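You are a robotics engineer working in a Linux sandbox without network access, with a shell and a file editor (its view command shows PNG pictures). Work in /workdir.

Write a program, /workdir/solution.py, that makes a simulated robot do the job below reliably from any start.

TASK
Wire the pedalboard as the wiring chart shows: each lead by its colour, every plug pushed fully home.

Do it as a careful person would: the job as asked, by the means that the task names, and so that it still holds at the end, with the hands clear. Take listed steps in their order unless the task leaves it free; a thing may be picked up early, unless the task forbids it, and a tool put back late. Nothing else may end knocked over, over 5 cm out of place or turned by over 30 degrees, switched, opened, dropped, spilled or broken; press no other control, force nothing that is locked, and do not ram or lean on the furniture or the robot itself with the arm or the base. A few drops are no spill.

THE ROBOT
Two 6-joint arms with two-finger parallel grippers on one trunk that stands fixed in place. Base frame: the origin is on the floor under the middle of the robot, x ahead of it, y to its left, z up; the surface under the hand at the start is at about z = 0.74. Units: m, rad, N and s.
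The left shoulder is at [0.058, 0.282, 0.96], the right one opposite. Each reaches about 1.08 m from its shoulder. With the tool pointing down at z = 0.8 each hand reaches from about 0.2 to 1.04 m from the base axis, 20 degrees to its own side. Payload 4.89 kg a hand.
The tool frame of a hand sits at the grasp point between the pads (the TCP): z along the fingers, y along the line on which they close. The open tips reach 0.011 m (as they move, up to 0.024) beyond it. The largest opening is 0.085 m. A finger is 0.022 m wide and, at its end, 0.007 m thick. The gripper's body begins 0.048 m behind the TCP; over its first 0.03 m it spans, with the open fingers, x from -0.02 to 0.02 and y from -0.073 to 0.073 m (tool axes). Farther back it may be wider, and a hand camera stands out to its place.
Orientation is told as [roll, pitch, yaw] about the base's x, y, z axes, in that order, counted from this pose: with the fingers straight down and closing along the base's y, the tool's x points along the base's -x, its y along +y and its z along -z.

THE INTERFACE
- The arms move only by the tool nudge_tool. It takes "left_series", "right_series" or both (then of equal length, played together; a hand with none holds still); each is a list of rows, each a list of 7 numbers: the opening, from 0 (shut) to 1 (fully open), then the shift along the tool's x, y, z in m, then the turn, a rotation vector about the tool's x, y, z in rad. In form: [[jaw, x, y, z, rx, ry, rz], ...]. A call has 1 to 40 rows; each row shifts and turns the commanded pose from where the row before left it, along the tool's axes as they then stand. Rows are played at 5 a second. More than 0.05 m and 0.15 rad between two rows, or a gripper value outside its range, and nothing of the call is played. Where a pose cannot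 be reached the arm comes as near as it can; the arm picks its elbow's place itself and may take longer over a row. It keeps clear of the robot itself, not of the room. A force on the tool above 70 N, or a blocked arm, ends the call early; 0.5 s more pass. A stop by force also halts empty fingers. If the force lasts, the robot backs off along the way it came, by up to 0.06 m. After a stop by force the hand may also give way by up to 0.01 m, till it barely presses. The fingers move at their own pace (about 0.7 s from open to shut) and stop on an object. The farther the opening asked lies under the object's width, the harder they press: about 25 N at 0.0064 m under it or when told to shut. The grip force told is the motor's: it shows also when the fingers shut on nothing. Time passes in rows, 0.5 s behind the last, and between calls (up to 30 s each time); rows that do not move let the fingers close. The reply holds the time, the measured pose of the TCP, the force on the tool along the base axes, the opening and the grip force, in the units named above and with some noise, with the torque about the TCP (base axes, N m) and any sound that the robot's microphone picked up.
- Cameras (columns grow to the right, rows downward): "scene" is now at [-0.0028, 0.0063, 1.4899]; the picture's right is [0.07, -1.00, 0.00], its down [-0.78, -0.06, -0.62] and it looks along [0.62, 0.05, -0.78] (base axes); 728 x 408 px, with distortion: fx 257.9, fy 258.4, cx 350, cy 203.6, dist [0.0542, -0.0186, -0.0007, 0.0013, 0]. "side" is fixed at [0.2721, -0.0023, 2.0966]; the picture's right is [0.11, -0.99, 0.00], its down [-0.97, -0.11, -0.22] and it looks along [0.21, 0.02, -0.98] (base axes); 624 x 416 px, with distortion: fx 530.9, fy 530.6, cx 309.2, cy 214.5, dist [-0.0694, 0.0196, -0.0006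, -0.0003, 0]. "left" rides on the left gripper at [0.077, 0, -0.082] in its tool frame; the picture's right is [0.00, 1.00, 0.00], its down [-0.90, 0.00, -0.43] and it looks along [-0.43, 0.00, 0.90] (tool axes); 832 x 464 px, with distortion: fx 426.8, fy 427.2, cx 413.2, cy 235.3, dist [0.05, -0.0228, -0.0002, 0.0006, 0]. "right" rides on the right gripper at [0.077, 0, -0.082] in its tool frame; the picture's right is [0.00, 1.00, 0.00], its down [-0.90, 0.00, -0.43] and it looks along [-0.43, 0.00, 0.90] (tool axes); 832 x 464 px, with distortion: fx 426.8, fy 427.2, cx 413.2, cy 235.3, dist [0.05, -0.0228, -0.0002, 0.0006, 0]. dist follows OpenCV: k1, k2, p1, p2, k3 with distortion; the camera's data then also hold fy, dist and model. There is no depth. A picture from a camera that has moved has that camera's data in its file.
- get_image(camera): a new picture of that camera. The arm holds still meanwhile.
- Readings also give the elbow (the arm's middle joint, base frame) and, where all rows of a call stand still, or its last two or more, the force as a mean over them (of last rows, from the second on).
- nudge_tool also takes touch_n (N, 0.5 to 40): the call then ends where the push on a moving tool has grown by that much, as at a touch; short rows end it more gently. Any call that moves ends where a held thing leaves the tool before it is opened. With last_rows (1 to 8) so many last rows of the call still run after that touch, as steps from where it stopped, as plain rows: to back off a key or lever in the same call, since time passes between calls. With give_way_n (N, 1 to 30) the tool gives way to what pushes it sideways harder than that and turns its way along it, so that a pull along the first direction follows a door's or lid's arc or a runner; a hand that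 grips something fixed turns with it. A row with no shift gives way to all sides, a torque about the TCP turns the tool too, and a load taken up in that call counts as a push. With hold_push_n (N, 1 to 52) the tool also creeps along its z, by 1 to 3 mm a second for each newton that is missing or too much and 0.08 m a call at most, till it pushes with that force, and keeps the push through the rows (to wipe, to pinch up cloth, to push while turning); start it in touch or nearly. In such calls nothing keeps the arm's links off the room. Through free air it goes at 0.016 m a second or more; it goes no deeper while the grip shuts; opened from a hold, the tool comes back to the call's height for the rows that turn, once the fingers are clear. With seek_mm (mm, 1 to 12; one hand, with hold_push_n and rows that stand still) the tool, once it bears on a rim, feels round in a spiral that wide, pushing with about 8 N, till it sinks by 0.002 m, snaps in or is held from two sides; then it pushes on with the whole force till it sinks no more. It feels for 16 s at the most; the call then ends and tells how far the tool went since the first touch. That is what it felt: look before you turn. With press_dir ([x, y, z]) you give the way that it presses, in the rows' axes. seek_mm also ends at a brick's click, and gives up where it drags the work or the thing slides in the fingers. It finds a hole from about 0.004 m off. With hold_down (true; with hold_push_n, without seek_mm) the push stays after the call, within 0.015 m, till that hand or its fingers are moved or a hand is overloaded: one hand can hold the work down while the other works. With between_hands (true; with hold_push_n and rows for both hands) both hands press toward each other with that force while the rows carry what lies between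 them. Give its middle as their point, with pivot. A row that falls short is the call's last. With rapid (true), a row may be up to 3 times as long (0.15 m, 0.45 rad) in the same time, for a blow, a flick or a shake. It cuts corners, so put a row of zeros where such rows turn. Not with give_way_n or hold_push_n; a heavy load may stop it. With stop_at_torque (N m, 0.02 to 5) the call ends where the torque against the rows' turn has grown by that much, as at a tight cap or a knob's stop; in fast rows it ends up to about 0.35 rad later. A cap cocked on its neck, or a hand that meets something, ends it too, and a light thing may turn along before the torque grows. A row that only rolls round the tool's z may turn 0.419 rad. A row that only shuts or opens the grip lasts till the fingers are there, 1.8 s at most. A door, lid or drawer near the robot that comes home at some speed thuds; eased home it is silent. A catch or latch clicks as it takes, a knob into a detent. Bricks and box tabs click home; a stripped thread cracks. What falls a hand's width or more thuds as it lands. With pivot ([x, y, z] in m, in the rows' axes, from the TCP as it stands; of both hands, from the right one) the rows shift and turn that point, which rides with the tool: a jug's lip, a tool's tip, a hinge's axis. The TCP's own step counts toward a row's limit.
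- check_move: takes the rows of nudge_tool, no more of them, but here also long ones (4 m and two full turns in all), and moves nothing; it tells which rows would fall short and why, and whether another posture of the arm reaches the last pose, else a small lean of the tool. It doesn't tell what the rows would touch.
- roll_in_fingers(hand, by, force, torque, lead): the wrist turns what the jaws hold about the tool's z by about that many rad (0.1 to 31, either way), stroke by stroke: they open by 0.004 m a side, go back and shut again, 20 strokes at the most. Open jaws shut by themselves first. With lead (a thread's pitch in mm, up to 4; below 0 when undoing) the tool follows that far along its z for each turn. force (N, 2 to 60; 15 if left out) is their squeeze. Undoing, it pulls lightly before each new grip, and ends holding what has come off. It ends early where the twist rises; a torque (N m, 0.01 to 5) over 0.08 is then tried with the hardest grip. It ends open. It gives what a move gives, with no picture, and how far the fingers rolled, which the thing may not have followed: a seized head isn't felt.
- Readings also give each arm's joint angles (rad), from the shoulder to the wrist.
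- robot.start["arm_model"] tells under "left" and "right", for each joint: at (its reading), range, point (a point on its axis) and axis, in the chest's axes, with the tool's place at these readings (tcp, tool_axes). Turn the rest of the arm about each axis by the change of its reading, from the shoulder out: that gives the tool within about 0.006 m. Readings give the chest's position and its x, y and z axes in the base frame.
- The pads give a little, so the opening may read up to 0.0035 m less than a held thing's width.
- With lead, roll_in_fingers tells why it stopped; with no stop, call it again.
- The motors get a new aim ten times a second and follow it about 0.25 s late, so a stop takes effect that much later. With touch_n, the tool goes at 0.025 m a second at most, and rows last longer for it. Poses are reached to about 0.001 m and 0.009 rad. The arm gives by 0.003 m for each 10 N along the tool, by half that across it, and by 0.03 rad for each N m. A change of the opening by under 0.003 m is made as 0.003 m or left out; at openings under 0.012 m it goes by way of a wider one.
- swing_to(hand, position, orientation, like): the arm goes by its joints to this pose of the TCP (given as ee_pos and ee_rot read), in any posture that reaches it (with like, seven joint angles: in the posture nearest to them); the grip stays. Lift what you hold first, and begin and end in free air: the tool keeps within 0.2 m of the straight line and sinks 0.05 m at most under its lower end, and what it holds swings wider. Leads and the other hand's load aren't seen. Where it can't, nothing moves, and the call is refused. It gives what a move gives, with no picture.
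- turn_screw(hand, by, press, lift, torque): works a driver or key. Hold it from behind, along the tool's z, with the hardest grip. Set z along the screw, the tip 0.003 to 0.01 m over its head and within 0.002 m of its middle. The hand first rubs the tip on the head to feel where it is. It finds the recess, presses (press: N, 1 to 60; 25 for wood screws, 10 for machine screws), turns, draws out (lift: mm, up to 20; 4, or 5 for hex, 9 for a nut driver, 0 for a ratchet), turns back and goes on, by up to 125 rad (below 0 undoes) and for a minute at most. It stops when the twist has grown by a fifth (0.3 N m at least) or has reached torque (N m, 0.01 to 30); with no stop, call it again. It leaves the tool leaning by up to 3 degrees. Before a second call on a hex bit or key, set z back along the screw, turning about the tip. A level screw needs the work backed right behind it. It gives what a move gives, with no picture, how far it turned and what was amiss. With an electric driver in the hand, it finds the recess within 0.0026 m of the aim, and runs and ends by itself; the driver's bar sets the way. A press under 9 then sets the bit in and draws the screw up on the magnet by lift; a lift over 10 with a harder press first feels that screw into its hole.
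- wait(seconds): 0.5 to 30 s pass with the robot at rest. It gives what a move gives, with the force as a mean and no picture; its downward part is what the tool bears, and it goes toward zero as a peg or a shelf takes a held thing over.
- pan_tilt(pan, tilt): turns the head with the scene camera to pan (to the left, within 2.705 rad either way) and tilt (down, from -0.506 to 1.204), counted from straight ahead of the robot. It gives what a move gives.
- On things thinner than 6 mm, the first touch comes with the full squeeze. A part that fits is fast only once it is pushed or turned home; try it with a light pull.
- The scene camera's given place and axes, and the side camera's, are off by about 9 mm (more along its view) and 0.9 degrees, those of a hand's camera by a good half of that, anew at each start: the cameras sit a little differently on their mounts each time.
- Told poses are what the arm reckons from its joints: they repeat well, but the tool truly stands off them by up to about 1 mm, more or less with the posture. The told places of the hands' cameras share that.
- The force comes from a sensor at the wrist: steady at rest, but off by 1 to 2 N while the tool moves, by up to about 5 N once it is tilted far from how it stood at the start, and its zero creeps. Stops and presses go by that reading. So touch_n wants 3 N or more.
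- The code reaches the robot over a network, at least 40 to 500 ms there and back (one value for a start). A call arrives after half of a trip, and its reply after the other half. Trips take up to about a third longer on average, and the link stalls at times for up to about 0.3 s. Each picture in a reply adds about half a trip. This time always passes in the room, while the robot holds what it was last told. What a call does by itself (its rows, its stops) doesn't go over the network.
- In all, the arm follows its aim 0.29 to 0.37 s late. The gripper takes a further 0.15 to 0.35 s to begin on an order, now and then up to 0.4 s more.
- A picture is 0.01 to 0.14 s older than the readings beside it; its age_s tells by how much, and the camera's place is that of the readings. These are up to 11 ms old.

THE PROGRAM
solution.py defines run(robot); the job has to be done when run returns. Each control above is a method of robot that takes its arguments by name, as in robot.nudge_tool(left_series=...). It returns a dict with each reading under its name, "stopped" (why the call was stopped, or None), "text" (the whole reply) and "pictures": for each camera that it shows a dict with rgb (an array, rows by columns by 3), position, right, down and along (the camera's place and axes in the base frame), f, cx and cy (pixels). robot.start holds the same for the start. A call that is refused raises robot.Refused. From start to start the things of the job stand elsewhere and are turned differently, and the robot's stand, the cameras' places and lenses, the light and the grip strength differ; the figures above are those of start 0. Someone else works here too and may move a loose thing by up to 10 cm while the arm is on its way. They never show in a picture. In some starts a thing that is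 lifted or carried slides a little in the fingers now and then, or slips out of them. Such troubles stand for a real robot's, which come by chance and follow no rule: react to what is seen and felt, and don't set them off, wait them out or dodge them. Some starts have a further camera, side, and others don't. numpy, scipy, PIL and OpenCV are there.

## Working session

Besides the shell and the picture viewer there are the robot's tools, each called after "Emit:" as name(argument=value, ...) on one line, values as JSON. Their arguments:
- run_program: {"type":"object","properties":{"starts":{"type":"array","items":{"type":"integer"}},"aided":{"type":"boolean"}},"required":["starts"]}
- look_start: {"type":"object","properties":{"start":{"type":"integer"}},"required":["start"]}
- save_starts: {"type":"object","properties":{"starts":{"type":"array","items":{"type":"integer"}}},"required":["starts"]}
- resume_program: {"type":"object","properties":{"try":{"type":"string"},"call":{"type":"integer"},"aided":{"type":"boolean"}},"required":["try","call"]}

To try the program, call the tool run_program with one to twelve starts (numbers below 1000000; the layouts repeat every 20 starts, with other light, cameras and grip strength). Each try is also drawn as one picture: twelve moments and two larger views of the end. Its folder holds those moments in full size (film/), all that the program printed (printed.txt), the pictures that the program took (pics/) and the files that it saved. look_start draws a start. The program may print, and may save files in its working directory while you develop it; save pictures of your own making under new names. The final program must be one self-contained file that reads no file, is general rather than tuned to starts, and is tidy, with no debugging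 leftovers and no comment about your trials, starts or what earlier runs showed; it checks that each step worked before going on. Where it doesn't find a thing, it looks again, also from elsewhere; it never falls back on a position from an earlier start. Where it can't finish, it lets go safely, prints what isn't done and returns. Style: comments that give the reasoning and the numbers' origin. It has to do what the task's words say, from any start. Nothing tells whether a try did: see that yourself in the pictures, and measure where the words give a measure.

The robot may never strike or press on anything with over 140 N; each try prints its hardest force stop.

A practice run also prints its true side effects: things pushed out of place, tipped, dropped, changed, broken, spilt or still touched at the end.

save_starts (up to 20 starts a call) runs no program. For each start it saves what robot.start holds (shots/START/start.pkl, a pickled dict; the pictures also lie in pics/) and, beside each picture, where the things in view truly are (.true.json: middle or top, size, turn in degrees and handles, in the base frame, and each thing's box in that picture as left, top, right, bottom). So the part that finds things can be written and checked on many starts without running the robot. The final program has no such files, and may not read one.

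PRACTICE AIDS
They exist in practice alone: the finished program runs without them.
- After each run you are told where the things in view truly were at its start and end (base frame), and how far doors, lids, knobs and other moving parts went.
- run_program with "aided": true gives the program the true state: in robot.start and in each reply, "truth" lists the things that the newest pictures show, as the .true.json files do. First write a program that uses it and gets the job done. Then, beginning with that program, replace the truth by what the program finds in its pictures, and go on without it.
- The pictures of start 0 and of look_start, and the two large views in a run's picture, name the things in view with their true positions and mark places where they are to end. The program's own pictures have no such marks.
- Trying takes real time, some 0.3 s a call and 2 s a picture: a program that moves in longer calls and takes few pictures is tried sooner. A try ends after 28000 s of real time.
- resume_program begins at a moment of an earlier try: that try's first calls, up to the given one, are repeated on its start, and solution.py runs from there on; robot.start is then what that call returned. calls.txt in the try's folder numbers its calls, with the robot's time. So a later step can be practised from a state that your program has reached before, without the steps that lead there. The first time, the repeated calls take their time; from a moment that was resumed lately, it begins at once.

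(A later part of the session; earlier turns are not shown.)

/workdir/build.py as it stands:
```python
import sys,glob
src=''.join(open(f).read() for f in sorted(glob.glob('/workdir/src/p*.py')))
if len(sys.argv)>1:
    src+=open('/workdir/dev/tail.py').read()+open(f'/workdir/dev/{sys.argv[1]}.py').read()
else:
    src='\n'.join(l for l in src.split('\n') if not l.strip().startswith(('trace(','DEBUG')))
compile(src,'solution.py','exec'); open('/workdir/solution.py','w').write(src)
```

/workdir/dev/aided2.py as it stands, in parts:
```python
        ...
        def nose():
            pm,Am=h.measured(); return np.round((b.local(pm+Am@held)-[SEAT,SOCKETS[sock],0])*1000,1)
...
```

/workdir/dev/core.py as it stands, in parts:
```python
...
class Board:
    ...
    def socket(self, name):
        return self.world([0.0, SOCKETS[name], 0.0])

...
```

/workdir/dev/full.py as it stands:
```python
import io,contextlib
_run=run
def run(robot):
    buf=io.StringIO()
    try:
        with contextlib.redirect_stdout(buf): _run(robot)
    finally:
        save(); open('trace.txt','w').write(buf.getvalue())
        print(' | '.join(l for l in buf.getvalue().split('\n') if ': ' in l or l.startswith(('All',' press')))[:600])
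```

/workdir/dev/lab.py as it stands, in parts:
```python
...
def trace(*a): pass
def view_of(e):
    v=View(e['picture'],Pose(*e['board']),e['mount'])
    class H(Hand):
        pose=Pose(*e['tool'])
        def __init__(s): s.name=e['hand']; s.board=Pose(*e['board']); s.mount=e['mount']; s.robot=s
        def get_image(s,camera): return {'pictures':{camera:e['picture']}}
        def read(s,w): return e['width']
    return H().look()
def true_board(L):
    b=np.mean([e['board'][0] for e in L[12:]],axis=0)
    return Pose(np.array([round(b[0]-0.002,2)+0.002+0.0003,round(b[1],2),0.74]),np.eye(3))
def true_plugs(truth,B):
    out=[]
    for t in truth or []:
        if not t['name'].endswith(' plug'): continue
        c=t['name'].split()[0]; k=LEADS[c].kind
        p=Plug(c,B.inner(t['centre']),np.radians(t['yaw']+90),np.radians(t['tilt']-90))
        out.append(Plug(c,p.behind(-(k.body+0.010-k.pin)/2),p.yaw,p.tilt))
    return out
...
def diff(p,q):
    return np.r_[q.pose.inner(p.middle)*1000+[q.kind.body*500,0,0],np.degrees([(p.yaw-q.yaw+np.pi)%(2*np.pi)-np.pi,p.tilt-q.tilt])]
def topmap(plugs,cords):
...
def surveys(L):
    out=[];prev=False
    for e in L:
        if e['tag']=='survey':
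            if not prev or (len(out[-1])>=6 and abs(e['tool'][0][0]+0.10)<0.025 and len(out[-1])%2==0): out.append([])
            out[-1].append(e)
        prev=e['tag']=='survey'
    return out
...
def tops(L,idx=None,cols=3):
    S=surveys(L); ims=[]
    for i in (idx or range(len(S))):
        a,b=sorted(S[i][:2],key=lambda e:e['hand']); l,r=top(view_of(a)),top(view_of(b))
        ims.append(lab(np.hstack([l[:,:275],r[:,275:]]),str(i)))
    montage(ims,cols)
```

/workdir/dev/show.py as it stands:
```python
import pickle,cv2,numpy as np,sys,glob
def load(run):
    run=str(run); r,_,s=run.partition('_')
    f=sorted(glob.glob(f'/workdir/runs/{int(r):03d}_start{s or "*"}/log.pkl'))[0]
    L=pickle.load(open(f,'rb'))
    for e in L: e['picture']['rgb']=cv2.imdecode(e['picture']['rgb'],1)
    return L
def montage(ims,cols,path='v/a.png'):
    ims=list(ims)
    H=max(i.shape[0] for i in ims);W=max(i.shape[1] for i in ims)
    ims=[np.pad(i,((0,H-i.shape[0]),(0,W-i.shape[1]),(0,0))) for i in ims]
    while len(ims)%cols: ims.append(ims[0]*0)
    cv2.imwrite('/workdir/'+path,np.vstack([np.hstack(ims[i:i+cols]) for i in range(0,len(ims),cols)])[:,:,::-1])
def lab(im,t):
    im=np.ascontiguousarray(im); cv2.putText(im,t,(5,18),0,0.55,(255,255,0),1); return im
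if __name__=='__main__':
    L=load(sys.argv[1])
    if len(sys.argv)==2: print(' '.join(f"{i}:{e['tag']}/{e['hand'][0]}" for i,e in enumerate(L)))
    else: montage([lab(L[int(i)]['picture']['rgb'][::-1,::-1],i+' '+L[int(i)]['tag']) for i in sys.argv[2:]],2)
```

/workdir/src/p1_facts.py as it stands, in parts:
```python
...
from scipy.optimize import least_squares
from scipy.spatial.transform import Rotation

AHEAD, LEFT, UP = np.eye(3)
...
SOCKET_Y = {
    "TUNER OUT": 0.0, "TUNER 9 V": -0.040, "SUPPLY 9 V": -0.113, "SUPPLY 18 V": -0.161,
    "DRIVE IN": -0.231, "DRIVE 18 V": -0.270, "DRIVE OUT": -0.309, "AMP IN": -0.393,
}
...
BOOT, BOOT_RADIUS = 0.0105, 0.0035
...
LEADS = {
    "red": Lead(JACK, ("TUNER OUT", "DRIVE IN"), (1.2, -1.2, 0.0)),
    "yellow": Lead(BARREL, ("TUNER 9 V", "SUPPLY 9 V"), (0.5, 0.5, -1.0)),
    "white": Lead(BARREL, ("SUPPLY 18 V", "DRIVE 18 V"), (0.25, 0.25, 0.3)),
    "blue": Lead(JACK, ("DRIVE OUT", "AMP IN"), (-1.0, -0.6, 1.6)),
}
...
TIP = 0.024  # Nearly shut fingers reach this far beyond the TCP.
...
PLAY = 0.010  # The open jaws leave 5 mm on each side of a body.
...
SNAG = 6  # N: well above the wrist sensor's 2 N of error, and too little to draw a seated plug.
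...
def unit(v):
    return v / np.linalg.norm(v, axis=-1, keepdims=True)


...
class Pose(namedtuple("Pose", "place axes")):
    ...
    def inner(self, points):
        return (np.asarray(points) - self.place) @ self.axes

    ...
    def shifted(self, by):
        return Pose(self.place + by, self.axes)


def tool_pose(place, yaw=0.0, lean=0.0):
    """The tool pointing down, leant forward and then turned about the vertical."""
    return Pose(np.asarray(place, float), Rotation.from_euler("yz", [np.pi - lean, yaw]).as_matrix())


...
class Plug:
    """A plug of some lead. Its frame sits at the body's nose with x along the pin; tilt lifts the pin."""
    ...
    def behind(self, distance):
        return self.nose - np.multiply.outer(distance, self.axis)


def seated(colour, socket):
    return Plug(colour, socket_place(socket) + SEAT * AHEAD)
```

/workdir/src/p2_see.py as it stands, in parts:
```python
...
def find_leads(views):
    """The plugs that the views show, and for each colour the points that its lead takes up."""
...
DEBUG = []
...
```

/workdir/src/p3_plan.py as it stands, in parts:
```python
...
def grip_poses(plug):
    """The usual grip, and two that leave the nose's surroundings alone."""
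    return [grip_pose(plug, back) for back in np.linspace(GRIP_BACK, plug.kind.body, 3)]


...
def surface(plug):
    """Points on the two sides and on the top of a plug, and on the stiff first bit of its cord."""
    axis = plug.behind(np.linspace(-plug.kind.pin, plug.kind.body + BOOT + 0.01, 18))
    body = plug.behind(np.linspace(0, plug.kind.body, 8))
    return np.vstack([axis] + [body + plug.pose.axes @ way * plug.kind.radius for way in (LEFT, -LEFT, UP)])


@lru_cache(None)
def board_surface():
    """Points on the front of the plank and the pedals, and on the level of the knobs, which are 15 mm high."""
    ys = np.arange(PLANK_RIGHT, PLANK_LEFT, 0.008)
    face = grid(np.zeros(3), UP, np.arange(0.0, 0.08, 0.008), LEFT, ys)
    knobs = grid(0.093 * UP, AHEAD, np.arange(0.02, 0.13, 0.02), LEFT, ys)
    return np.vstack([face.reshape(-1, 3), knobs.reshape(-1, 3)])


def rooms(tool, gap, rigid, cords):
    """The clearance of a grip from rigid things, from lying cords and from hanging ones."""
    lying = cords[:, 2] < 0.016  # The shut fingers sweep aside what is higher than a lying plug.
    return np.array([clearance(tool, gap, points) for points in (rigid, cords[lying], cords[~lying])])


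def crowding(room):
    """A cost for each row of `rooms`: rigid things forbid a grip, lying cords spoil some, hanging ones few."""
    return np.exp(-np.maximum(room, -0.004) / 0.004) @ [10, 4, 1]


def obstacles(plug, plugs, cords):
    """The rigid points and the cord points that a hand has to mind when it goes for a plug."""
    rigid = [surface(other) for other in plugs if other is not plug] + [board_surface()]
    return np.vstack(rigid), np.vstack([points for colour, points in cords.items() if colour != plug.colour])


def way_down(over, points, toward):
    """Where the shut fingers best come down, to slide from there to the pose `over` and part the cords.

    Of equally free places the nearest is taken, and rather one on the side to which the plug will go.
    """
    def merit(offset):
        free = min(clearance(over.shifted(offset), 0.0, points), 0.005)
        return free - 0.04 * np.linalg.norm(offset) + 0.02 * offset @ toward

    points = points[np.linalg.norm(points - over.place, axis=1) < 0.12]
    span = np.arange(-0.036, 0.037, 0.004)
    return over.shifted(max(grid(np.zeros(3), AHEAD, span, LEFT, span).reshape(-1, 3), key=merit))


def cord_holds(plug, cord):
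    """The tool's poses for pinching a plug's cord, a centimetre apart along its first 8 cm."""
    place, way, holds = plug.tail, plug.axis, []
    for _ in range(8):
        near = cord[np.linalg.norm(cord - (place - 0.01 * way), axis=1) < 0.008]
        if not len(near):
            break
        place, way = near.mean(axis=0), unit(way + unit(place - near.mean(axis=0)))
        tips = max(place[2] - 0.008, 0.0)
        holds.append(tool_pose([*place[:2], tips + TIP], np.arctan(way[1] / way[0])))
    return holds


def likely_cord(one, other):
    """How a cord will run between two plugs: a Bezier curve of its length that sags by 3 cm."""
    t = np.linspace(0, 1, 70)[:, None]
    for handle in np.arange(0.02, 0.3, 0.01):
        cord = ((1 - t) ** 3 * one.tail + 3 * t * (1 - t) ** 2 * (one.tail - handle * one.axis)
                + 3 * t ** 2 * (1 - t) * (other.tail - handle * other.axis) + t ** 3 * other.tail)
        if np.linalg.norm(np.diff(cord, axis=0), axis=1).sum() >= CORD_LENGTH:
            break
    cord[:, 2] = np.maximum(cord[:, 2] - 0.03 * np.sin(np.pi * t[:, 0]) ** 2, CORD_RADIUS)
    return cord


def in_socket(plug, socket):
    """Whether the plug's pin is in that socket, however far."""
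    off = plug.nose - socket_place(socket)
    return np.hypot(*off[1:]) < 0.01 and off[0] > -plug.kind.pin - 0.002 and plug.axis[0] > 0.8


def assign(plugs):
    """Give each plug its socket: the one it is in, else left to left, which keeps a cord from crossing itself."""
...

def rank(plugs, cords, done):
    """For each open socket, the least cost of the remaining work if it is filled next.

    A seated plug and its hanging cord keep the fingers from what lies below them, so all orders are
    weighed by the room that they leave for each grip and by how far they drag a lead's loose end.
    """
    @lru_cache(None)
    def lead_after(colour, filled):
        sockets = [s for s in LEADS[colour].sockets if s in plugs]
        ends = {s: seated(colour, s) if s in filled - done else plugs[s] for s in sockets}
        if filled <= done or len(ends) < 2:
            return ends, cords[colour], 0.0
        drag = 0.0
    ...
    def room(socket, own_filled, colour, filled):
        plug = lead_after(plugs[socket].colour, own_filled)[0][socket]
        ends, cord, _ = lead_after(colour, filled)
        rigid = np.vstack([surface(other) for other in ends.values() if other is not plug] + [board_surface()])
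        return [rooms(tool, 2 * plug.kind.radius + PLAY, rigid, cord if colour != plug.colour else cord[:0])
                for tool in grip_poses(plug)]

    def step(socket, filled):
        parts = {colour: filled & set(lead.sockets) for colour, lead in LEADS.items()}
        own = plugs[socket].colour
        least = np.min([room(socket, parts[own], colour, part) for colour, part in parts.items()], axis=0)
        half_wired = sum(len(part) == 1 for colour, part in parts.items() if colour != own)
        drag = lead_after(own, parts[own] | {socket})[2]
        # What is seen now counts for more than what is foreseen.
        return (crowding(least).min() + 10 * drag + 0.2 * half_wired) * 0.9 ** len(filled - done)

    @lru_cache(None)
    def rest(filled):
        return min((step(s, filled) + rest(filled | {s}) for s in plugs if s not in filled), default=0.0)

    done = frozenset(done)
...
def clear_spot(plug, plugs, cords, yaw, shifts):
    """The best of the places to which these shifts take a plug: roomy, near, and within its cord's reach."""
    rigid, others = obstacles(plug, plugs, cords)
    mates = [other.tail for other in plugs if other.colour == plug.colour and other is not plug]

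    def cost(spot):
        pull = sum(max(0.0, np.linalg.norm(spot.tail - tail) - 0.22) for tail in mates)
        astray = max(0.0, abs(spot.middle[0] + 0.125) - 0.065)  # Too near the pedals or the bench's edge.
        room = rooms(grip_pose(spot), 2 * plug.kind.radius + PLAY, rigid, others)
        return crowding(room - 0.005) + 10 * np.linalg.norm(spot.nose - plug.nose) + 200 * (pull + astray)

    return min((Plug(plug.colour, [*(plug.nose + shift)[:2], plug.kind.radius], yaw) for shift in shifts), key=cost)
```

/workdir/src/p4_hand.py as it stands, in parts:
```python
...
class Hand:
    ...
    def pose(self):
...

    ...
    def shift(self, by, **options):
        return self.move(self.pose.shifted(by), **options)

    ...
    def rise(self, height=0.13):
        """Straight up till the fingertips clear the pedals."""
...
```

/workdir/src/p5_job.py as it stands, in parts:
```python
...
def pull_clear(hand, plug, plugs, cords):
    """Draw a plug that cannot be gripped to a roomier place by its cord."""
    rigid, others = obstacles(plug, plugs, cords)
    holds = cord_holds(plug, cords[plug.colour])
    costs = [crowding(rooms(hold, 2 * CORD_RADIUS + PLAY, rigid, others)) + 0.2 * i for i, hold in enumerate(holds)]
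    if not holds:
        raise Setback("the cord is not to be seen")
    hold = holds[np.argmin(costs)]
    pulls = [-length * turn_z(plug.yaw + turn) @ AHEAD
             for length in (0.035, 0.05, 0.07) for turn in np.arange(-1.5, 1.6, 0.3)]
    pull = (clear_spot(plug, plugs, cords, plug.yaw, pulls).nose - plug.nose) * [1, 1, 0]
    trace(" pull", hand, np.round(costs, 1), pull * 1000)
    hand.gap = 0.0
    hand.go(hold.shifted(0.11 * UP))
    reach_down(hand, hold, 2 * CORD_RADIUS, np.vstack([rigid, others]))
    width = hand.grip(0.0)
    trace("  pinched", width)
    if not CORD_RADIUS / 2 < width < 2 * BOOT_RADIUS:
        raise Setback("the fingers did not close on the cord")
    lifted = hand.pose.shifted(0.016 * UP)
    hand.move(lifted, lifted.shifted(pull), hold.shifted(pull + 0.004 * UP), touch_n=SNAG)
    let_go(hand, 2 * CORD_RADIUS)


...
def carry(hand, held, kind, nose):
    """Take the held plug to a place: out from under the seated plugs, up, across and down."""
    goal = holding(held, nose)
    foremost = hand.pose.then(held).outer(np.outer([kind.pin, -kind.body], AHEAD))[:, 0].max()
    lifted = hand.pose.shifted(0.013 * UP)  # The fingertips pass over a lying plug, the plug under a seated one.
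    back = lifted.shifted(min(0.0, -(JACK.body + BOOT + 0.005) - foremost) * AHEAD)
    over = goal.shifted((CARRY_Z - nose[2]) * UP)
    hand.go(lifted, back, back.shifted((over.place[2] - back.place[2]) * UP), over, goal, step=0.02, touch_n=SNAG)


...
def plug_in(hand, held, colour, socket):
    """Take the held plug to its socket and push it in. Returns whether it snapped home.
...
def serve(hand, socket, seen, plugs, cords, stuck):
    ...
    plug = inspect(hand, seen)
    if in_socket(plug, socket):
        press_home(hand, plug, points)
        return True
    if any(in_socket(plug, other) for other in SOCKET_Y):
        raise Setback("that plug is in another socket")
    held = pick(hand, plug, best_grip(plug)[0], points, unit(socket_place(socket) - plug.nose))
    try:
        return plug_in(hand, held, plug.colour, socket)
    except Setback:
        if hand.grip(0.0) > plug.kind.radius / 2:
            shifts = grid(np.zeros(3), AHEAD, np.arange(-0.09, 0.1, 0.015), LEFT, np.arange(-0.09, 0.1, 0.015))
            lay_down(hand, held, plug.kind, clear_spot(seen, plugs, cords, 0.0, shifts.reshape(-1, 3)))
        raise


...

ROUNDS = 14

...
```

```bash
cd /workdir; cat > /tmp/a.py <<'E'
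exec(open('/workdir/dev/lab.py').read())
import pickle
out={}
for run in ('11_0','11_4','11_8','11_18'):
    L=load(run); B=true_board(L)
    for i,s in enumerate(surveys(L)):
        vs=[view_of(e) for e in s]; P,C=find_leads(vs)
        T={}
        for e in s:
            for p in true_plugs(e['truth'],B): T[p.colour,tuple(np.round(p.nose*200))]=p
        out[run,i]=([(p.colour,p.nose,p.yaw,p.tilt) for p in P],C,[(p.colour,p.nose,p.yaw,p.tilt) for p in T.values()],DEBUG[-4:])
pickle.dump(out,open('/tmp/surv.pkl','wb'))
E
time python3 /tmp/a.py; cat > /tmp/b.py <<'E'
exec(open('/workdir/dev/lab.py').read())
import pickle
out=pickle.load(open('/tmp/surv.pkl','rb')); Q=[];D=[];M=[]
for k,(P,C,T,dbg) in out.items():
    P=[Plug(*p) for p in P]; T=[Plug(*p) for p in T]
    if len(P)!=8: print(k,len(P))
    for p in P:
        t=min((t for t in T if t.colour==p.colour),key=lambda t:np.linalg.norm(t.middle-p.middle)); D.append(np.r_[diff(p,t),p.nose[2]>0.03])
        if p.nose[2]<0.02 and k[0]!='11_18':
            q=p.pose.inner(C[p.colour]); q=q[(np.abs(q[:,1])<0.03)&(q[:,0]>-p.kind.body-0.05)&(q[:,0]<0.03)]; q[:,0]+=p.kind.body/2; Q.append(q)
    M+=[sorted(m)[-2] for c,m in dbg]
D=np.array(D)
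for s in (0,1): d=D[D[:,5]==s]; print(len(d),d.mean(0),d.std(0),np.abs(d).max(0))
print(sorted(M)[:12])
Q=np.vstack(Q); ims=[]
for ax in (1,2):
    H,_,_=np.histogram2d(Q[:,ax],Q[:,0],bins=(np.arange(-0.03,0.04,0.001),np.arange(-0.07,0.05,0.001)))
    im=cv2.resize(np.uint8(np.clip(np.log1p(H)*45,0,255))[::-1],None,fx=5,fy=5,interpolation=0); im=np.dstack([im]*3); im[::50]=(0,90,0); im[:,::50]=(0,90,0); ims.append(im)
k=('11_8',6); ims+= [topmap([Plug(*p) for p in out[k][0]],out[k][1])[100:450,260:860] for k in (('11_8',6),('11_18',7))]
montage(ims,2)
E
python3 /tmp/b.py
```

```text
163 [ 0.2 -0.5  0.7 -0.1  0.2  0. ] [0.6 0.6 0.7 0.5 0.7 0. ] [1.9 2.2 2.3 2.5 3.5 0. ]
205 [-0.1 -0.2  0.7 -0.   0.2  1. ] [0.5 0.4 0.6 0.6 0.7 0. ] [1.1 1.2 2.4 1.4 1.6 1. ]
[0.59, 0.6, 0.62, 0.63, 0.67, 0.73, 0.73, 0.73, 0.73, 0.73, 0.73, 0.73]
real	2m27.154s
user	2m39.658s
sys	0m6.552s
```

View /workdir/v/a.png

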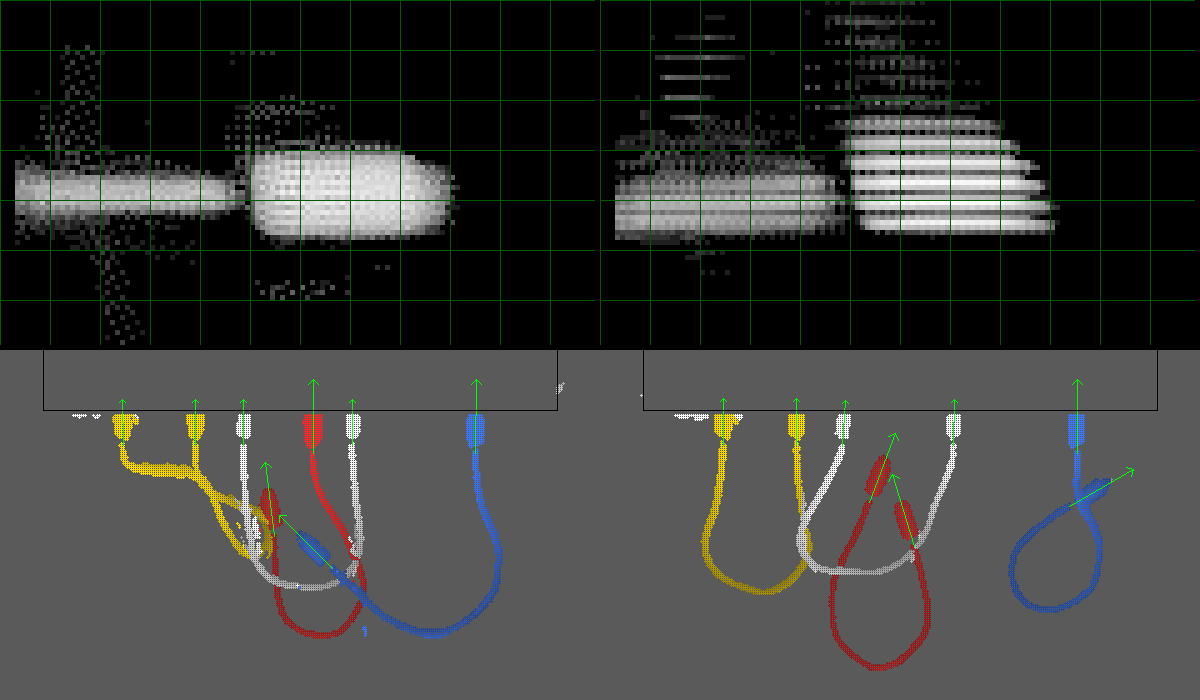

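```bash
cd /workdir; cat > /tmp/a.py <<'E'
exec(open('/workdir/dev/lab.py').read())
L=load('11_8'); tops(L,(0,1,2,3,4,5,6,8,13))
E
python3 /tmp/a.py; grep "^round\|^[A-Z]" runs/011_start8/trace.txt | head -16
```

```text
round 8 0 [(0.9, 'TUNER 9 V'), (0.9, 'SUPPLY 18 V'), (1.1, 'SUPPLY 9 V')]
TUNER 9 V l@60 y[-127.2  130.     7. ] y34.0 t0.4
round 8 1 [(1.2, 'SUPPLY 9 V'), (1.5, 'SUPPLY 18 V'), (1.7, 'DRIVE IN')]
SUPPLY 9 V l@127 y[-64.   28.3   6.7] y63.5 t0.5
round 8 2 [(8.4, 'SUPPLY 18 V'), (8.6, 'DRIVE 18 V'), (11.2, 'DRIVE IN')]
SUPPLY 18 V r@199 w[ -43.2 -247.     6.8] y8.7 t0.7
round 8 3 [(12.7, 'DRIVE 18 V'), (13.2, 'DRIVE IN'), (14.8, 'AMP IN')]
DRIVE 18 V r@262 w[ -22.7 -368.3    6.1] y-17.1 t0.4
round 8 4 [(20.9, 'AMP IN'), (21.1, 'DRIVE IN'), (22.4, 'DRIVE OUT')]
AMP IN r@323 b[-144.3 -416.6    7.8] y6.8 t1.1
round 8 5 [(23.7, 'DRIVE IN'), (23.8, 'DRIVE OUT'), (24.0, 'TUNER OUT')]
DRIVE IN r@399 r[ -55.7 -303.2    7.7] y12.0 t0.9
round 8 6 [(15.5, 'DRIVE OUT'), (35.3, 'TUNER OUT')]
DRIVE OUT r@466 b[-126.9 -217.9    7.9] y45.4 t-1.4
DRIVE OUT: the pin did not find its socket
round 8 6 [(15.0, 'TUNER OUT'), (16.8, 'DRIVE OUT')]
```

View /workdir/v/a.png

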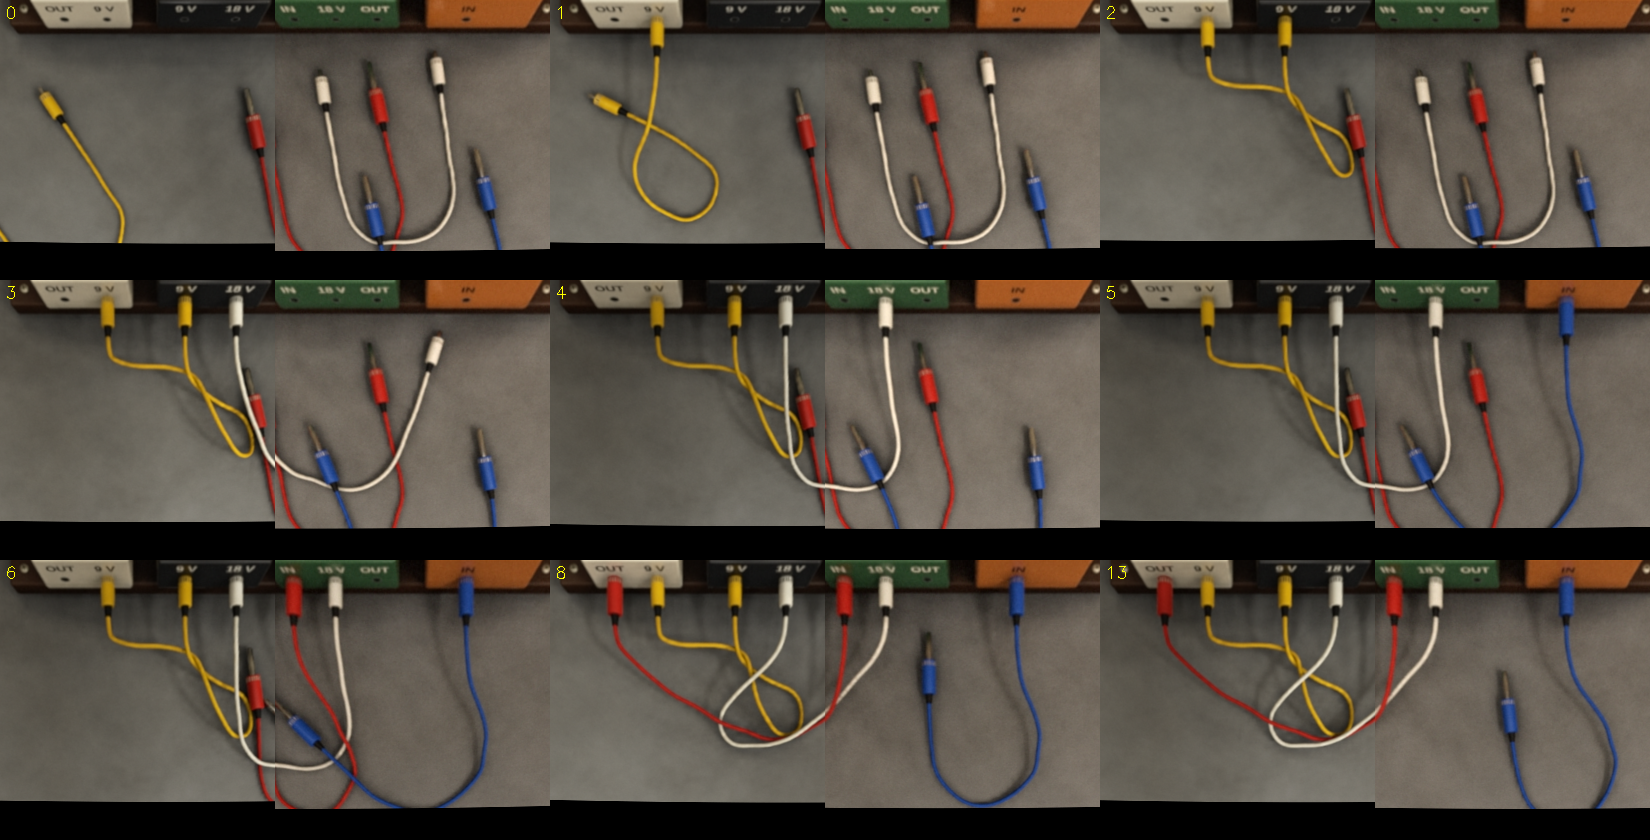

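```bash
cd /workdir; python3 - <<'E'
f='src/p3_plan.py'; s=open(f).read()
a=s.index("def obstacles("); b=s.index("def way_down(")
s=s[:a]+'''def cord_track(plug, cord):
    """Places a centimetre apart along the first 10 cm of a plug's cord, followed through its lead's points."""
    track, way = [plug.tail], plug.axis
    for _ in range(10):
        near = cord[np.linalg.norm(cord - (track[-1] - 0.01 * way), axis=1) < 0.008]
        if not len(near):
            break
        track.append(near.mean(axis=0))
        way = unit(way + unit(track[-2] - track[-1]))
    return np.array(track)


def beyond(plug, cord):
    """The points of a plug's own lead, less the plug and its track. Carved shapes come out 18 mm high and 10 wide."""
    own = np.vstack([plug.behind(np.linspace(0, plug.kind.body + BOOT, 12)), cord_track(plug, cord)])
    return cord[cdist(cord * [1, 1, 0.6], own * [1, 1, 0.6]).min(axis=1) > 0.012]


def obstacles(plug, plugs, cords):
    """The rigid points and the cord points that a hand has to mind when it goes for a plug."""
    rigid = [surface(other) for other in plugs if other is not plug] + [board_surface()]
    soft = [beyond(plug, points) if colour == plug.colour else points for colour, points in cords.items()]
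    return np.vstack(rigid), np.vstack(soft)


def withdrawal(plug, soft):
    """How far a plug must be drawn back along itself before it can rise without lifting a cord by its pin."""
    x, y, z = plug.pose.inner(soft).T
    over = (np.abs(y) < 0.006) & (z > 0.004) & (x > -0.005) & (x < plug.kind.pin + 0.004)
    return plug.kind.pin + 0.006 - x[over].min() if over.any() else 0.0


'''+s[b:]
a=s.index("def cord_holds("); b=s.index("def likely_cord(")
s=s[:a]+s[b:]
s=s.replace('''        return [rooms(tool, 2 * plug.kind.radius + PLAY, rigid, cord if colour != plug.colour else cord[:0])
                for tool in grip_poses(plug)]
''','''        soft = beyond(plug, cord) if colour == plug.colour else cord
        return [rooms(tool, 2 * plug.kind.radius + PLAY, rigid, soft) for tool in grip_poses(plug)]
''')
a=s.index("    def step(socket, filled):"); b=s.index("    @lru_cache(None)\n    def rest(")
s=s[:a]+'''    def step(socket, filled):
        parts = {colour: filled & set(lead.sockets) for colour, lead in LEADS.items()}
        own = plugs[socket].colour
        ends = lead_after(own, parts[own])[0]
        least = np.min([room(socket, parts[own], colour, part) for colour, part in parts.items()], axis=0)
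        drag = lead_after(own, parts[own] | {socket})[2]
        tangle = sum(hooking(ends[socket], socket, colour) for colour, part in parts.items() if len(part) == 2)
        tangle += sum(crossing(socket, other, mate) for other, mate in ends.items() if other != socket)
        half_wired = sum(len(part) == 1 for colour, part in parts.items() if colour != own)
        cost = crowding(least).min() + 10 * drag + 80 * tangle + 0.2 * half_wired
        return cost * 0.93 ** len(filled - done)  # What is seen now counts for more than what is foreseen.

'''+s[b:]
s=s.replace('''def rank(plugs, cords, done):''','''def crossing(socket, mate_socket, mate):
    """How far a plug's way to its socket takes it past its mate, less 3 cm. That would twist the lead."""
    side = np.sign(SOCKET_Y[socket] - SOCKET_Y[mate_socket])
    return max(0.0, side * (mate.middle[1] - SOCKET_Y[socket]) + 0.03)


@lru_cache(None)
def loop_outline(colour):
    left, right = (seated(colour, socket) for socket in LEADS[colour].sockets)
    return np.float32(np.vstack([left.nose, likely_cord(left, right), right.nose])[:, :2])


def hooking(plug, socket, colour):
    """How far a plug that lies within a wired lead's loop would drag that loop on the way to its socket."""
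    inside = cv2.pointPolygonTest(loop_outline(colour), tuple(plug.middle[:2]), True)
    left, right = (SOCKET_Y[end] for end in LEADS[colour].sockets)
    return np.clip(1 + inside / 0.025, 0, 1) * max(0.0, SOCKET_Y[socket] - left, right - SOCKET_Y[socket])


def rank(plugs, cords, done):''')
s=s.replace("weighed by the room that they leave for each grip and by how far they drag a lead's loose end.","weighed by the room that they leave for each grip, and by how they drag and tangle the leads.")
s=s.replace("rigid, others = obstacles(plug, plugs, cords)","rigid, soft = obstacles(plug, plugs, cords)").replace("PLAY, rigid, others)","PLAY, rigid, soft)")
s=s.replace('''def rooms(tool, gap, rigid, cords):''','''def rooms(tool, gap, rigid, soft):''').replace("lying = cords[:, 2]","lying = soft[:, 2]").replace("(rigid, cords[lying], cords[~lying])","(rigid, soft[lying], soft[~lying])")
open(f,'w').write(s)
f='src/p1_facts.py'; s=open(f).read()
s=s.replace("from scipy.spatial.transform","from scipy.spatial.distance import cdist\nfrom scipy.spatial.transform")
open(f,'w').write(s)
f='src/p5_job.py'; s=open(f).read()
s=s.replace("rigid, others","rigid, soft")
s=s.replace('''    holds = cord_holds(plug, cords[plug.colour])
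''','''    track = cord_track(plug, cords[plug.colour])
    holds = [tool_pose([x, y, TIP + max(z - 0.008, 0.0)], np.arctan(way[1] / way[0]))
             for (x, y, z), way in zip(track[1:-1], track[:-2] - track[2:])]
''')
s=s.replace("for length in (0.035, 0.05, 0.07)","for length in (0.05, 0.07, 0.09)")
s=s.replace('''    try:
        return plug_in(hand, held, plug.colour, socket)''','''    try:
        trace("  withdraw", withdrawal(plug, soft) * 1000)
        hand.shift(0.004 * UP - withdrawal(plug, soft) * plug.axis, touch_n=SNAG)
        return plug_in(hand, held, plug.colour, socket)''')
s=s.replace("lifted = hand.pose.shifted(0.013 * UP)  # The fingertips pass over a lying plug, the plug under a seated one.",
"lifted = hand.rise(0.015 + TIP)  # The fingertips pass over a lying plug, the held one under a seated one.")
s=s.replace("ROUNDS = 14","ROUNDS = 18")
open(f,'w').write(s)
E
cat > /tmp/b.py <<'E'
exec(open('/workdir/dev/lab.py').read())
import pickle,time
out=pickle.load(open('/tmp/surv.pkl','rb'))
for k in [('11_0',0),('11_4',0),('11_8',0),('11_18',0),('11_18',2),('11_18',4),('11_18',5)]:
    P,C,T,dbg=out[k]; P=[Plug(*p) for p in P]; G=assign(P); done={s for s in G if in_socket(G[s],s)}
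    t=time.time(); r=rank(G,C,done); print(k,round(time.time()-t,1),[(s,round(float(r[s]),1)) for s in sorted(r,key=r.get)])
E
python3 /tmp/b.py; python3 build.py full
```

```text
('11_0', 0) 0.1 [('DRIVE OUT', 4.3), ('TUNER 9 V', 4.7), ('DRIVE IN', 4.9), ('DRIVE 18 V', 5.0), ('SUPPLY 9 V', 6.3), ('AMP IN', 7.0), ('SUPPLY 18 V', 9.5), ('TUNER OUT', 12.1)]
('11_4', 0) 0.1 [('TUNER 9 V', 3.9), ('DRIVE 18 V', 3.9), ('SUPPLY 9 V', 4.9), ('DRIVE IN', 5.4), ('TUNER OUT', 5.4), ('DRIVE OUT', 5.9), ('SUPPLY 18 V', 8.9), ('AMP IN', 12.0)]
('11_8', 0) 0.1 [('SUPPLY 9 V', 1.6), ('DRIVE IN', 1.9), ('SUPPLY 18 V', 2.9), ('DRIVE 18 V', 3.9), ('DRIVE OUT', 11.4), ('TUNER 9 V', 11.6), ('AMP IN', 14.7), ('TUNER OUT', 25.4)]
('11_18', 0) 0.1 [('SUPPLY 9 V', 4.4), ('TUNER 9 V', 4.4), ('DRIVE IN', 4.6), ('DRIVE 18 V', 5.0), ('TUNER OUT', 5.6), ('SUPPLY 18 V', 6.8), ('DRIVE OUT', 7.4), ('AMP IN', 22.4)]
('11_18', 2) 0.1 [('DRIVE IN', 5.1), ('DRIVE 18 V', 5.4), ('TUNER OUT', 5.7), ('SUPPLY 18 V', 7.3), ('DRIVE OUT', 8.2), ('AMP IN', 12.9)]
('11_18', 4) 0.0 [('DRIVE OUT', 17.3), ('TUNER OUT', 19.2), ('AMP IN', 26.4), ('DRIVE IN', 29.7)]
('11_18', 5) 0.0 [('DRIVE OUT', 18.5), ('TUNER OUT', 19.6), ('DRIVE IN', 30.8)]
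```

```bash
cd /workdir; sed -i "s/if ': ' in l or l.startswith(('All',' press'))/if (': ' in l and not l.startswith(' ')) or l.startswith(('All',' press',' pull'))/" dev/full.py; python3 build.py full
```

```text
(no output)
```

Emit:
run_program(starts=[1,2,3,5,6,7,9,10], aided=true)

```text
start 1: the program ran to its end; ended at 587 s after 334 calls; force stops 0; side effects: none; picture: runs/012_start1/film.png
truly, at the start (base frame, m): yellow lead middle [0.567, 0.175, 0.742]; yellow plug middle [0.628, 0.281, 0.746], turned -59.0 degrees; yellow plug middle [0.689, 0.178, 0.746], turned -59.0 degrees; red lead middle [0.655, 0.078, 0.743]; red plug middle [0.776, 0.128, 0.747], turned -95.0 degrees; red plug middle [0.766, 0.009, 0.747], turned -95.0 degrees; white lead middle [0.617, -0.083, 0.743]; white plug middle [0.73, -0.034, 0.746], turned -96.0 degrees; white plug middle [0.717, -0.154, 0.746], turned -96.0 degrees; blue lead middle [0.625, -0.15, 0.744]; blue plug middle [0.743, -0.1, 0.747], turned -94.0 degrees; blue plug middle [0.739, -0.22, 0.747], turned -95.0 degrees
truly, at the end (base frame, m): yellow lead middle [0.715, 0.142, 0.761]; yellow plug middle [0.82, 0.18, 0.781], turned -90.0 degrees; yellow plug middle [0.82, 0.107, 0.781], turned -90.0 degrees; red lead middle [0.726, 0.105, 0.76]; red plug middle [0.826, 0.22, 0.781], turned -90.0 degrees; red plug middle [0.826, -0.011, 0.781], turned -90.0 degrees; white lead middle [0.718, -0.013, 0.762]; white plug middle [0.82, 0.059, 0.781], turned -90.0 degrees; white plug middle [0.82, -0.05, 0.781], turned -90.0 degrees; blue lead middle [0.711, -0.126, 0.762]; blue plug middle [0.826, -0.089, 0.781], turned -90.0 degrees; blue plug middle [0.826, -0.173,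 0.781], turned -90.0 degrees
All eight plugs are home.

start 2: the program ran to its end; ended at 594 s after 332 calls; force stops 0; side effects: none; picture: runs/012_start2/film.png
truly, at the start (base frame, m): yellow lead middle [0.576, 0.215, 0.742]; yellow plug middle [0.696, 0.239, 0.746], turned -108.0 degrees; yellow plug middle [0.659, 0.126, 0.746], turned -108.0 degrees; red lead middle [0.652, 0.022, 0.744]; red plug middle [0.77, 0.082, 0.747], turned -89.0 degrees; red plug middle [0.768, -0.038, 0.747], turned -91.0 degrees; white lead middle [0.685, -0.073, 0.743]; white plug middle [0.787, -0.006, 0.746], turned -86.0 degrees; white plug middle [0.796, -0.125, 0.746], turned -86.0 degrees; blue lead middle [0.629, -0.207, 0.743]; blue plug middle [0.7, -0.097, 0.747], turned -59.0 degrees; blue plug middle [0.76, -0.2, 0.747], turned -60.0 degrees
truly, at the end (base frame, m): yellow lead middle [0.726, 0.117, 0.763]; yellow plug middle [0.82, 0.18, 0.781], turned -90.0 degrees; yellow plug middle [0.82, 0.107, 0.781], turned -90.0 degrees; red lead middle [0.724, 0.105, 0.764]; red plug middle [0.826, 0.22, 0.781], turned -90.0 degrees; red plug middle [0.826, -0.011, 0.781], turned -90.0 degrees; white lead middle [0.715, 0.003, 0.76]; white plug middle [0.82, 0.059, 0.781], turned -90.0 degrees; white plug middle [0.82, -0.05, 0.781], turned -90.0 degrees; blue lead middle [0.711, -0.131, 0.76]; blue plug middle [0.826, -0.089, 0.781], turned -90.0 degrees; blue plug middle [0.826, -0.173, 0.781], turned -90.0 degrees
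All eight plugs are home.

start 3: the program ran to its end; ended at 652 s after 337 calls; force stops 0; side effects: none; picture: runs/012_start3/film.png
truly, at the start (base frame, m): yellow lead middle [0.472, -0.028, 0.742]; yellow plug middle [0.535, 0.082, 0.746], turned -58.0 degrees; yellow plug middle [0.59, -0.023, 0.746], turned -57.0 degrees; red lead middle [0.499, -0.016, 0.744]; red plug middle [0.617, 0.038, 0.747], turned -92.0 degrees; red plug middle [0.613, -0.081, 0.747], turned -94.0 degrees; white lead middle [0.509, -0.152, 0.743]; white plug middle [0.627, -0.12, 0.746], turned -104.0 degrees; white plug middle [0.598, -0.236, 0.746], turned -104.0 degrees; blue lead middle [0.554, -0.365, 0.743]; blue plug middle [0.672, -0.306, 0.747], turned -91.0 degrees; blue plug middle [0.67, -0.426, 0.747], turned -91.0 degrees; wiring chart middle [0.957, -0.092, 0.885], turned -89.0 degrees
truly, at the end (base frame, m): yellow lead middle [0.615, 0.044, 0.762]; yellow plug middle [0.72, 0.08, 0.781], turned -90.0 degrees; yellow plug middle [0.72, 0.007, 0.781], turned -90.0 degrees; red lead middle [0.628, -0.007, 0.768]; red plug middle [0.726, 0.12, 0.781], turned -89.0 degrees; red plug middle [0.726, -0.111, 0.781], turned -90.0 degrees; white lead middle [0.615, -0.096, 0.761]; white plug middle [0.72, -0.041, 0.781], turned -90.0 degrees; white plug middle [0.72, -0.15, 0.781], turned -90.0 degrees; blue lead middle [0.611, -0.23, 0.761]; blue plug middle [0.726, -0.189, 0.781], turned -90.0 degrees; blue plug middle [0.726, -0.273, 0.781], turned -90.0 degrees
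All eight plugs are home.

start 5: the program ran to its end; ended at 579 s after 340 calls; force stops 0; side effects: none; picture: runs/012_start5/film.png
truly, at the start (base frame, m): yellow lead middle [0.452, 0.432, 0.743]; yellow plug middle [0.573, 0.412, 0.746], turned -129.0 degrees; yellow plug middle [0.498, 0.318, 0.746], turned -129.0 degrees; red lead middle [0.452, 0.185, 0.743]; red plug middle [0.572, 0.238, 0.747], turned -93.0 degrees; red plug middle [0.566, 0.118, 0.747], turned -94.0 degrees; white lead middle [0.462, 0.16, 0.744]; white plug middle [0.583, 0.18, 0.746], turned -110.0 degrees; white plug middle [0.542, 0.068, 0.746], turned -110.0 degrees; blue lead middle [0.42, -0.094, 0.742]; blue plug middle [0.531, -0.025, 0.747], turned -85.0 degrees; blue plug middle [0.541, -0.143, 0.747], turned -85.0 degrees
truly, at the end (base frame, m): yellow lead middle [0.565, 0.241, 0.761]; yellow plug middle [0.67, 0.28, 0.781], turned -90.0 degrees; yellow plug middle [0.67, 0.207, 0.781], turned -90.0 degrees; red lead middle [0.576, 0.205, 0.76]; red plug middle [0.676, 0.32, 0.781], turned -90.0 degrees; red plug middle [0.676, 0.089, 0.781], turned -90.0 degrees; white lead middle [0.565, 0.103, 0.76]; white plug middle [0.67, 0.159, 0.781], turned -90.0 degrees; white plug middle [0.67, 0.05, 0.781], turned -90.0 degrees; blue lead middle [0.561, -0.031, 0.761]; blue plug middle [0.676, 0.011, 0.781], turned -90.0 degrees; blue plug middle [0.676, -0.073, 0.781], turned -90.0 degrees; flannel middle [0.618, -0.602, 0.764], its own corners [[0.657, -0.602, 0.741], [0.612, -0.692, 0.741], [0.588, -0.635, 0.741], [0.606, -0.457, 0.741]], 23% lying open
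All eight plugs are home.

start 6: the program ran to its end; ended at 683 s after 397 calls; force stops 0; side effects: none; picture: runs/012_start6/film.png
truly, at the start (base frame, m): yellow lead middle [0.618, 0.361, 0.743]; yellow plug middle [0.726, 0.419, 0.746], turned -91.0 degrees; yellow plug middle [0.724, 0.299, 0.746], turned -91.0 degrees; red lead middle [0.541, -0.027, 0.744]; red plug middle [0.625, 0.072, 0.747], turned -67.0 degrees; red plug middle [0.672, -0.036, 0.747], turned -69.0 degrees; white lead middle [0.618, -0.021, 0.743]; white plug middle [0.731, 0.026, 0.746], turned -96.0 degrees; white plug middle [0.717, -0.091, 0.746], turned -95.0 degrees; blue lead middle [0.638, -0.285, 0.743]; blue plug middle [0.722, -0.184, 0.747], turned -67.0 degrees; blue plug middle [0.768, -0.295, 0.747], turned -67.0 degrees
truly, at the end (base frame, m): yellow lead middle [0.665, 0.191, 0.759]; yellow plug middle [0.77, 0.23, 0.781], turned -90.0 degrees; yellow plug middle [0.77, 0.157, 0.781], turned -90.0 degrees; red lead middle [0.676, 0.144, 0.767]; red plug middle [0.776, 0.27, 0.781], turned -90.0 degrees; red plug middle [0.776, 0.039, 0.781], turned -90.0 degrees; white lead middle [0.678, 0.095, 0.765]; white plug middle [0.77, 0.109, 0.781], turned -90.0 degrees; white plug middle [0.77, 0.0, 0.781], turned -90.0 degrees; blue lead middle [0.661, -0.08, 0.761]; blue plug middle [0.776, -0.039, 0.781], turned -90.0 degrees; blue plug middle [0.776, -0.123, 0.781], turned -90.0 degrees; flannel middle [0.718, -0.652, 0.764], its own corners [[0.757, -0.652, 0.741], [0.712, -0.742, 0.741], [0.688, -0.685, 0.741], [0.706, -0.507, 0.741]], 23% lying open
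TUNER OUT: something is under the fingers | TUNER OUT: something is under the fingers |  pull l@553 [13.6 13.8 13.3  3.5  1.5  1.2  1.2  1.5  2.1] [ 35.  -35.7  -0. ] | All eight plugs are home.

start 7: the program ran to its end; ended at 608 s after 325 calls; force stops 0; side effects: none; picture: runs/012_start7/film.png
truly, at the start (base frame, m): yellow lead middle [0.717, 0.341, 0.743]; yellow plug middle [0.837, 0.366, 0.746], turned -108.0 degrees; yellow plug middle [0.8, 0.251, 0.746], turned -108.0 degrees; red lead middle [0.69, -0.063, 0.744]; red plug middle [0.779, 0.034, 0.747], turned -67.0 degrees; red plug middle [0.819, -0.077, 0.747], turned -71.0 degrees; white lead middle [0.712, 0.046, 0.743]; white plug middle [0.817, 0.112, 0.746], turned -86.0 degrees; white plug middle [0.819, -0.008, 0.746], turned -86.0 degrees; blue lead middle [0.657, -0.255, 0.743]; blue plug middle [0.781, -0.213, 0.747], turned -99.0 degrees; blue plug middle [0.763, -0.332, 0.747], turned -99.0 degrees
truly, at the end (base frame, m): yellow lead middle [0.765, 0.141, 0.761]; yellow plug middle [0.87, 0.18, 0.781], turned -90.0 degrees; yellow plug middle [0.87, 0.107, 0.781], turned -90.0 degrees; red lead middle [0.775, 0.105, 0.763]; red plug middle [0.876, 0.22, 0.781], turned -90.0 degrees; red plug middle [0.876, -0.011, 0.781], turned -90.0 degrees; white lead middle [0.765, 0.003, 0.76]; white plug middle [0.87, 0.059, 0.781], turned -90.0 degrees; white plug middle [0.87, -0.05, 0.781], turned -90.0 degrees; blue lead middle [0.761, -0.13, 0.761]; blue plug middle [0.876, -0.089, 0.781], turned -90.0 degrees; blue plug middle [0.876, -0.173, 0.781], turned -90.0 degrees
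All eight plugs are home.

start 9: the program ran to its end; ended at 548 s after 331 calls; force stops 0; side effects: none; picture: runs/012_start9/film.png
truly, at the start (base frame, m): yellow lead middle [0.388, 0.077, 0.737]; yellow plug middle [0.461, 0.179, 0.746], turned -65.0 degrees; yellow plug middle [0.509, 0.058, 0.746], turned -67.0 degrees; red lead middle [0.491, 0.074, 0.743]; red plug middle [0.611, 0.125, 0.747], turned -94.0 degrees; red plug middle [0.603, 0.006, 0.747], turned -94.0 degrees; white lead middle [0.523, -0.112, 0.743]; white plug middle [0.642, -0.083, 0.746], turned -105.0 degrees; white plug middle [0.61, -0.199, 0.746], turned -105.0 degrees; blue lead middle [0.468, -0.324, 0.743]; blue plug middle [0.587, -0.268, 0.747], turned -92.0 degrees; blue plug middle [0.583, -0.388, 0.747], turned -92.0 degrees; wiring chart middle [0.905, -0.047, 0.885], turned -92.0 degrees
truly, at the end (base frame, m): yellow lead middle [0.565, 0.093, 0.76]; yellow plug middle [0.67, 0.13, 0.781], turned -90.0 degrees; yellow plug middle [0.67, 0.057, 0.781], turned -90.0 degrees; red lead middle [0.574, 0.055, 0.765]; red plug middle [0.676, 0.17, 0.781], turned -90.0 degrees; red plug middle [0.676, -0.061, 0.781], turned -90.0 degrees; white lead middle [0.566, -0.041, 0.761]; white plug middle [0.67, 0.009, 0.781], turned -90.0 degrees; white plug middle [0.67, -0.1, 0.781], turned -90.0 degrees; blue lead middle [0.561, -0.18, 0.761]; blue plug middle [0.676, -0.139, 0.781], turned -90.0 degrees; blue plug middle [0.676, -0.223, 0.781], turned -90.0 degrees; flannel middle [0.618, -0.752, 0.764], its own corners [[0.657, -0.752, 0.741], [0.612, -0.842, 0.741], [0.588, -0.785, 0.741], [0.606, -0.607, 0.741]], 23% lying open
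All eight plugs are home.

start 10: the program ran to its end; ended at 778 s after 384 calls; force stops 0; side effects: none; picture: runs/012_start10/film.png
truly, at the start (base frame, m): yellow lead middle [0.546, 0.272, 0.74]; yellow plug middle [0.65, 0.337, 0.746], turned -87.0 degrees; yellow plug middle [0.655, 0.218, 0.746], turned -87.0 degrees; red lead middle [0.656, 0.116, 0.743]; red plug middle [0.775, 0.171, 0.747], turned -93.0 degrees; red plug middle [0.77, 0.051, 0.747], turned -93.0 degrees; white lead middle [0.612, 0.043, 0.744]; white plug middle [0.704, 0.122, 0.746], turned -77.0 degrees; white plug middle [0.728, 0.006, 0.746], turned -79.0 degrees; blue lead middle [0.624, -0.193, 0.743]; blue plug middle [0.751, -0.158, 0.747], turned -102.0 degrees; blue plug middle [0.726, -0.276, 0.747], turned -102.0 degrees
truly, at the end (base frame, m): yellow lead middle [0.547, 0.265, 0.74]; yellow plug middle [0.653, 0.313, 0.746], turned -94.0 degrees; yellow plug middle [0.656, 0.214, 0.746], turned -88.0 degrees; red lead middle [0.656, 0.116, 0.743]; red plug middle [0.775, 0.171, 0.747], turned -93.0 degrees; red plug middle [0.77, 0.051, 0.747], turned -93.0 degrees; white lead middle [0.612, 0.043, 0.744]; white plug middle [0.704, 0.122, 0.746], turned -77.0 degrees; white plug middle [0.728, 0.006, 0.746], turned -79.0 degrees; blue lead middle [0.693, -0.107, 0.753]; blue plug middle [0.755, -0.151, 0.747], turned -149.0 degrees; blue plug middle [0.826, -0.123, 0.781], turned -90.0 degrees; flannel middle [0.768, -0.652, 0.764], its own corners [[0.807, -0.652, 0.741], [0.762, -0.742, 0.741], [0.738, -0.685, 0.741], [0.756, -0.507, 0.741]], 23% lying open
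TUNER 9 V: the fingers did not close on the body alone | TUNER 9 V: the fingers did not close on the body alone |  pull l@312 [0.2 0.2 0.4 0.6 0.8 1.  1.2 1.5 2.2] [-0.7 50.  -0. ] | TUNER 9 V: the fingers did not close on the cord | TUNER 9 V: the fingers did not close on the body alone | TUNER 9 V: the fingers did not close on the body alone |  pull l@505 [0.2 0.2 0.4 0.6 0.8 1.  1.2 1.4 2.1] [ -1.9 -50.   -0. ] | TUNER 9 V: the fingers did not close on the cord | TUNER 9 V: the fingers did not close on the body alone | TUNER 9 V: the fingers did not close on the body alone | SUPPLY 9 V: the
```

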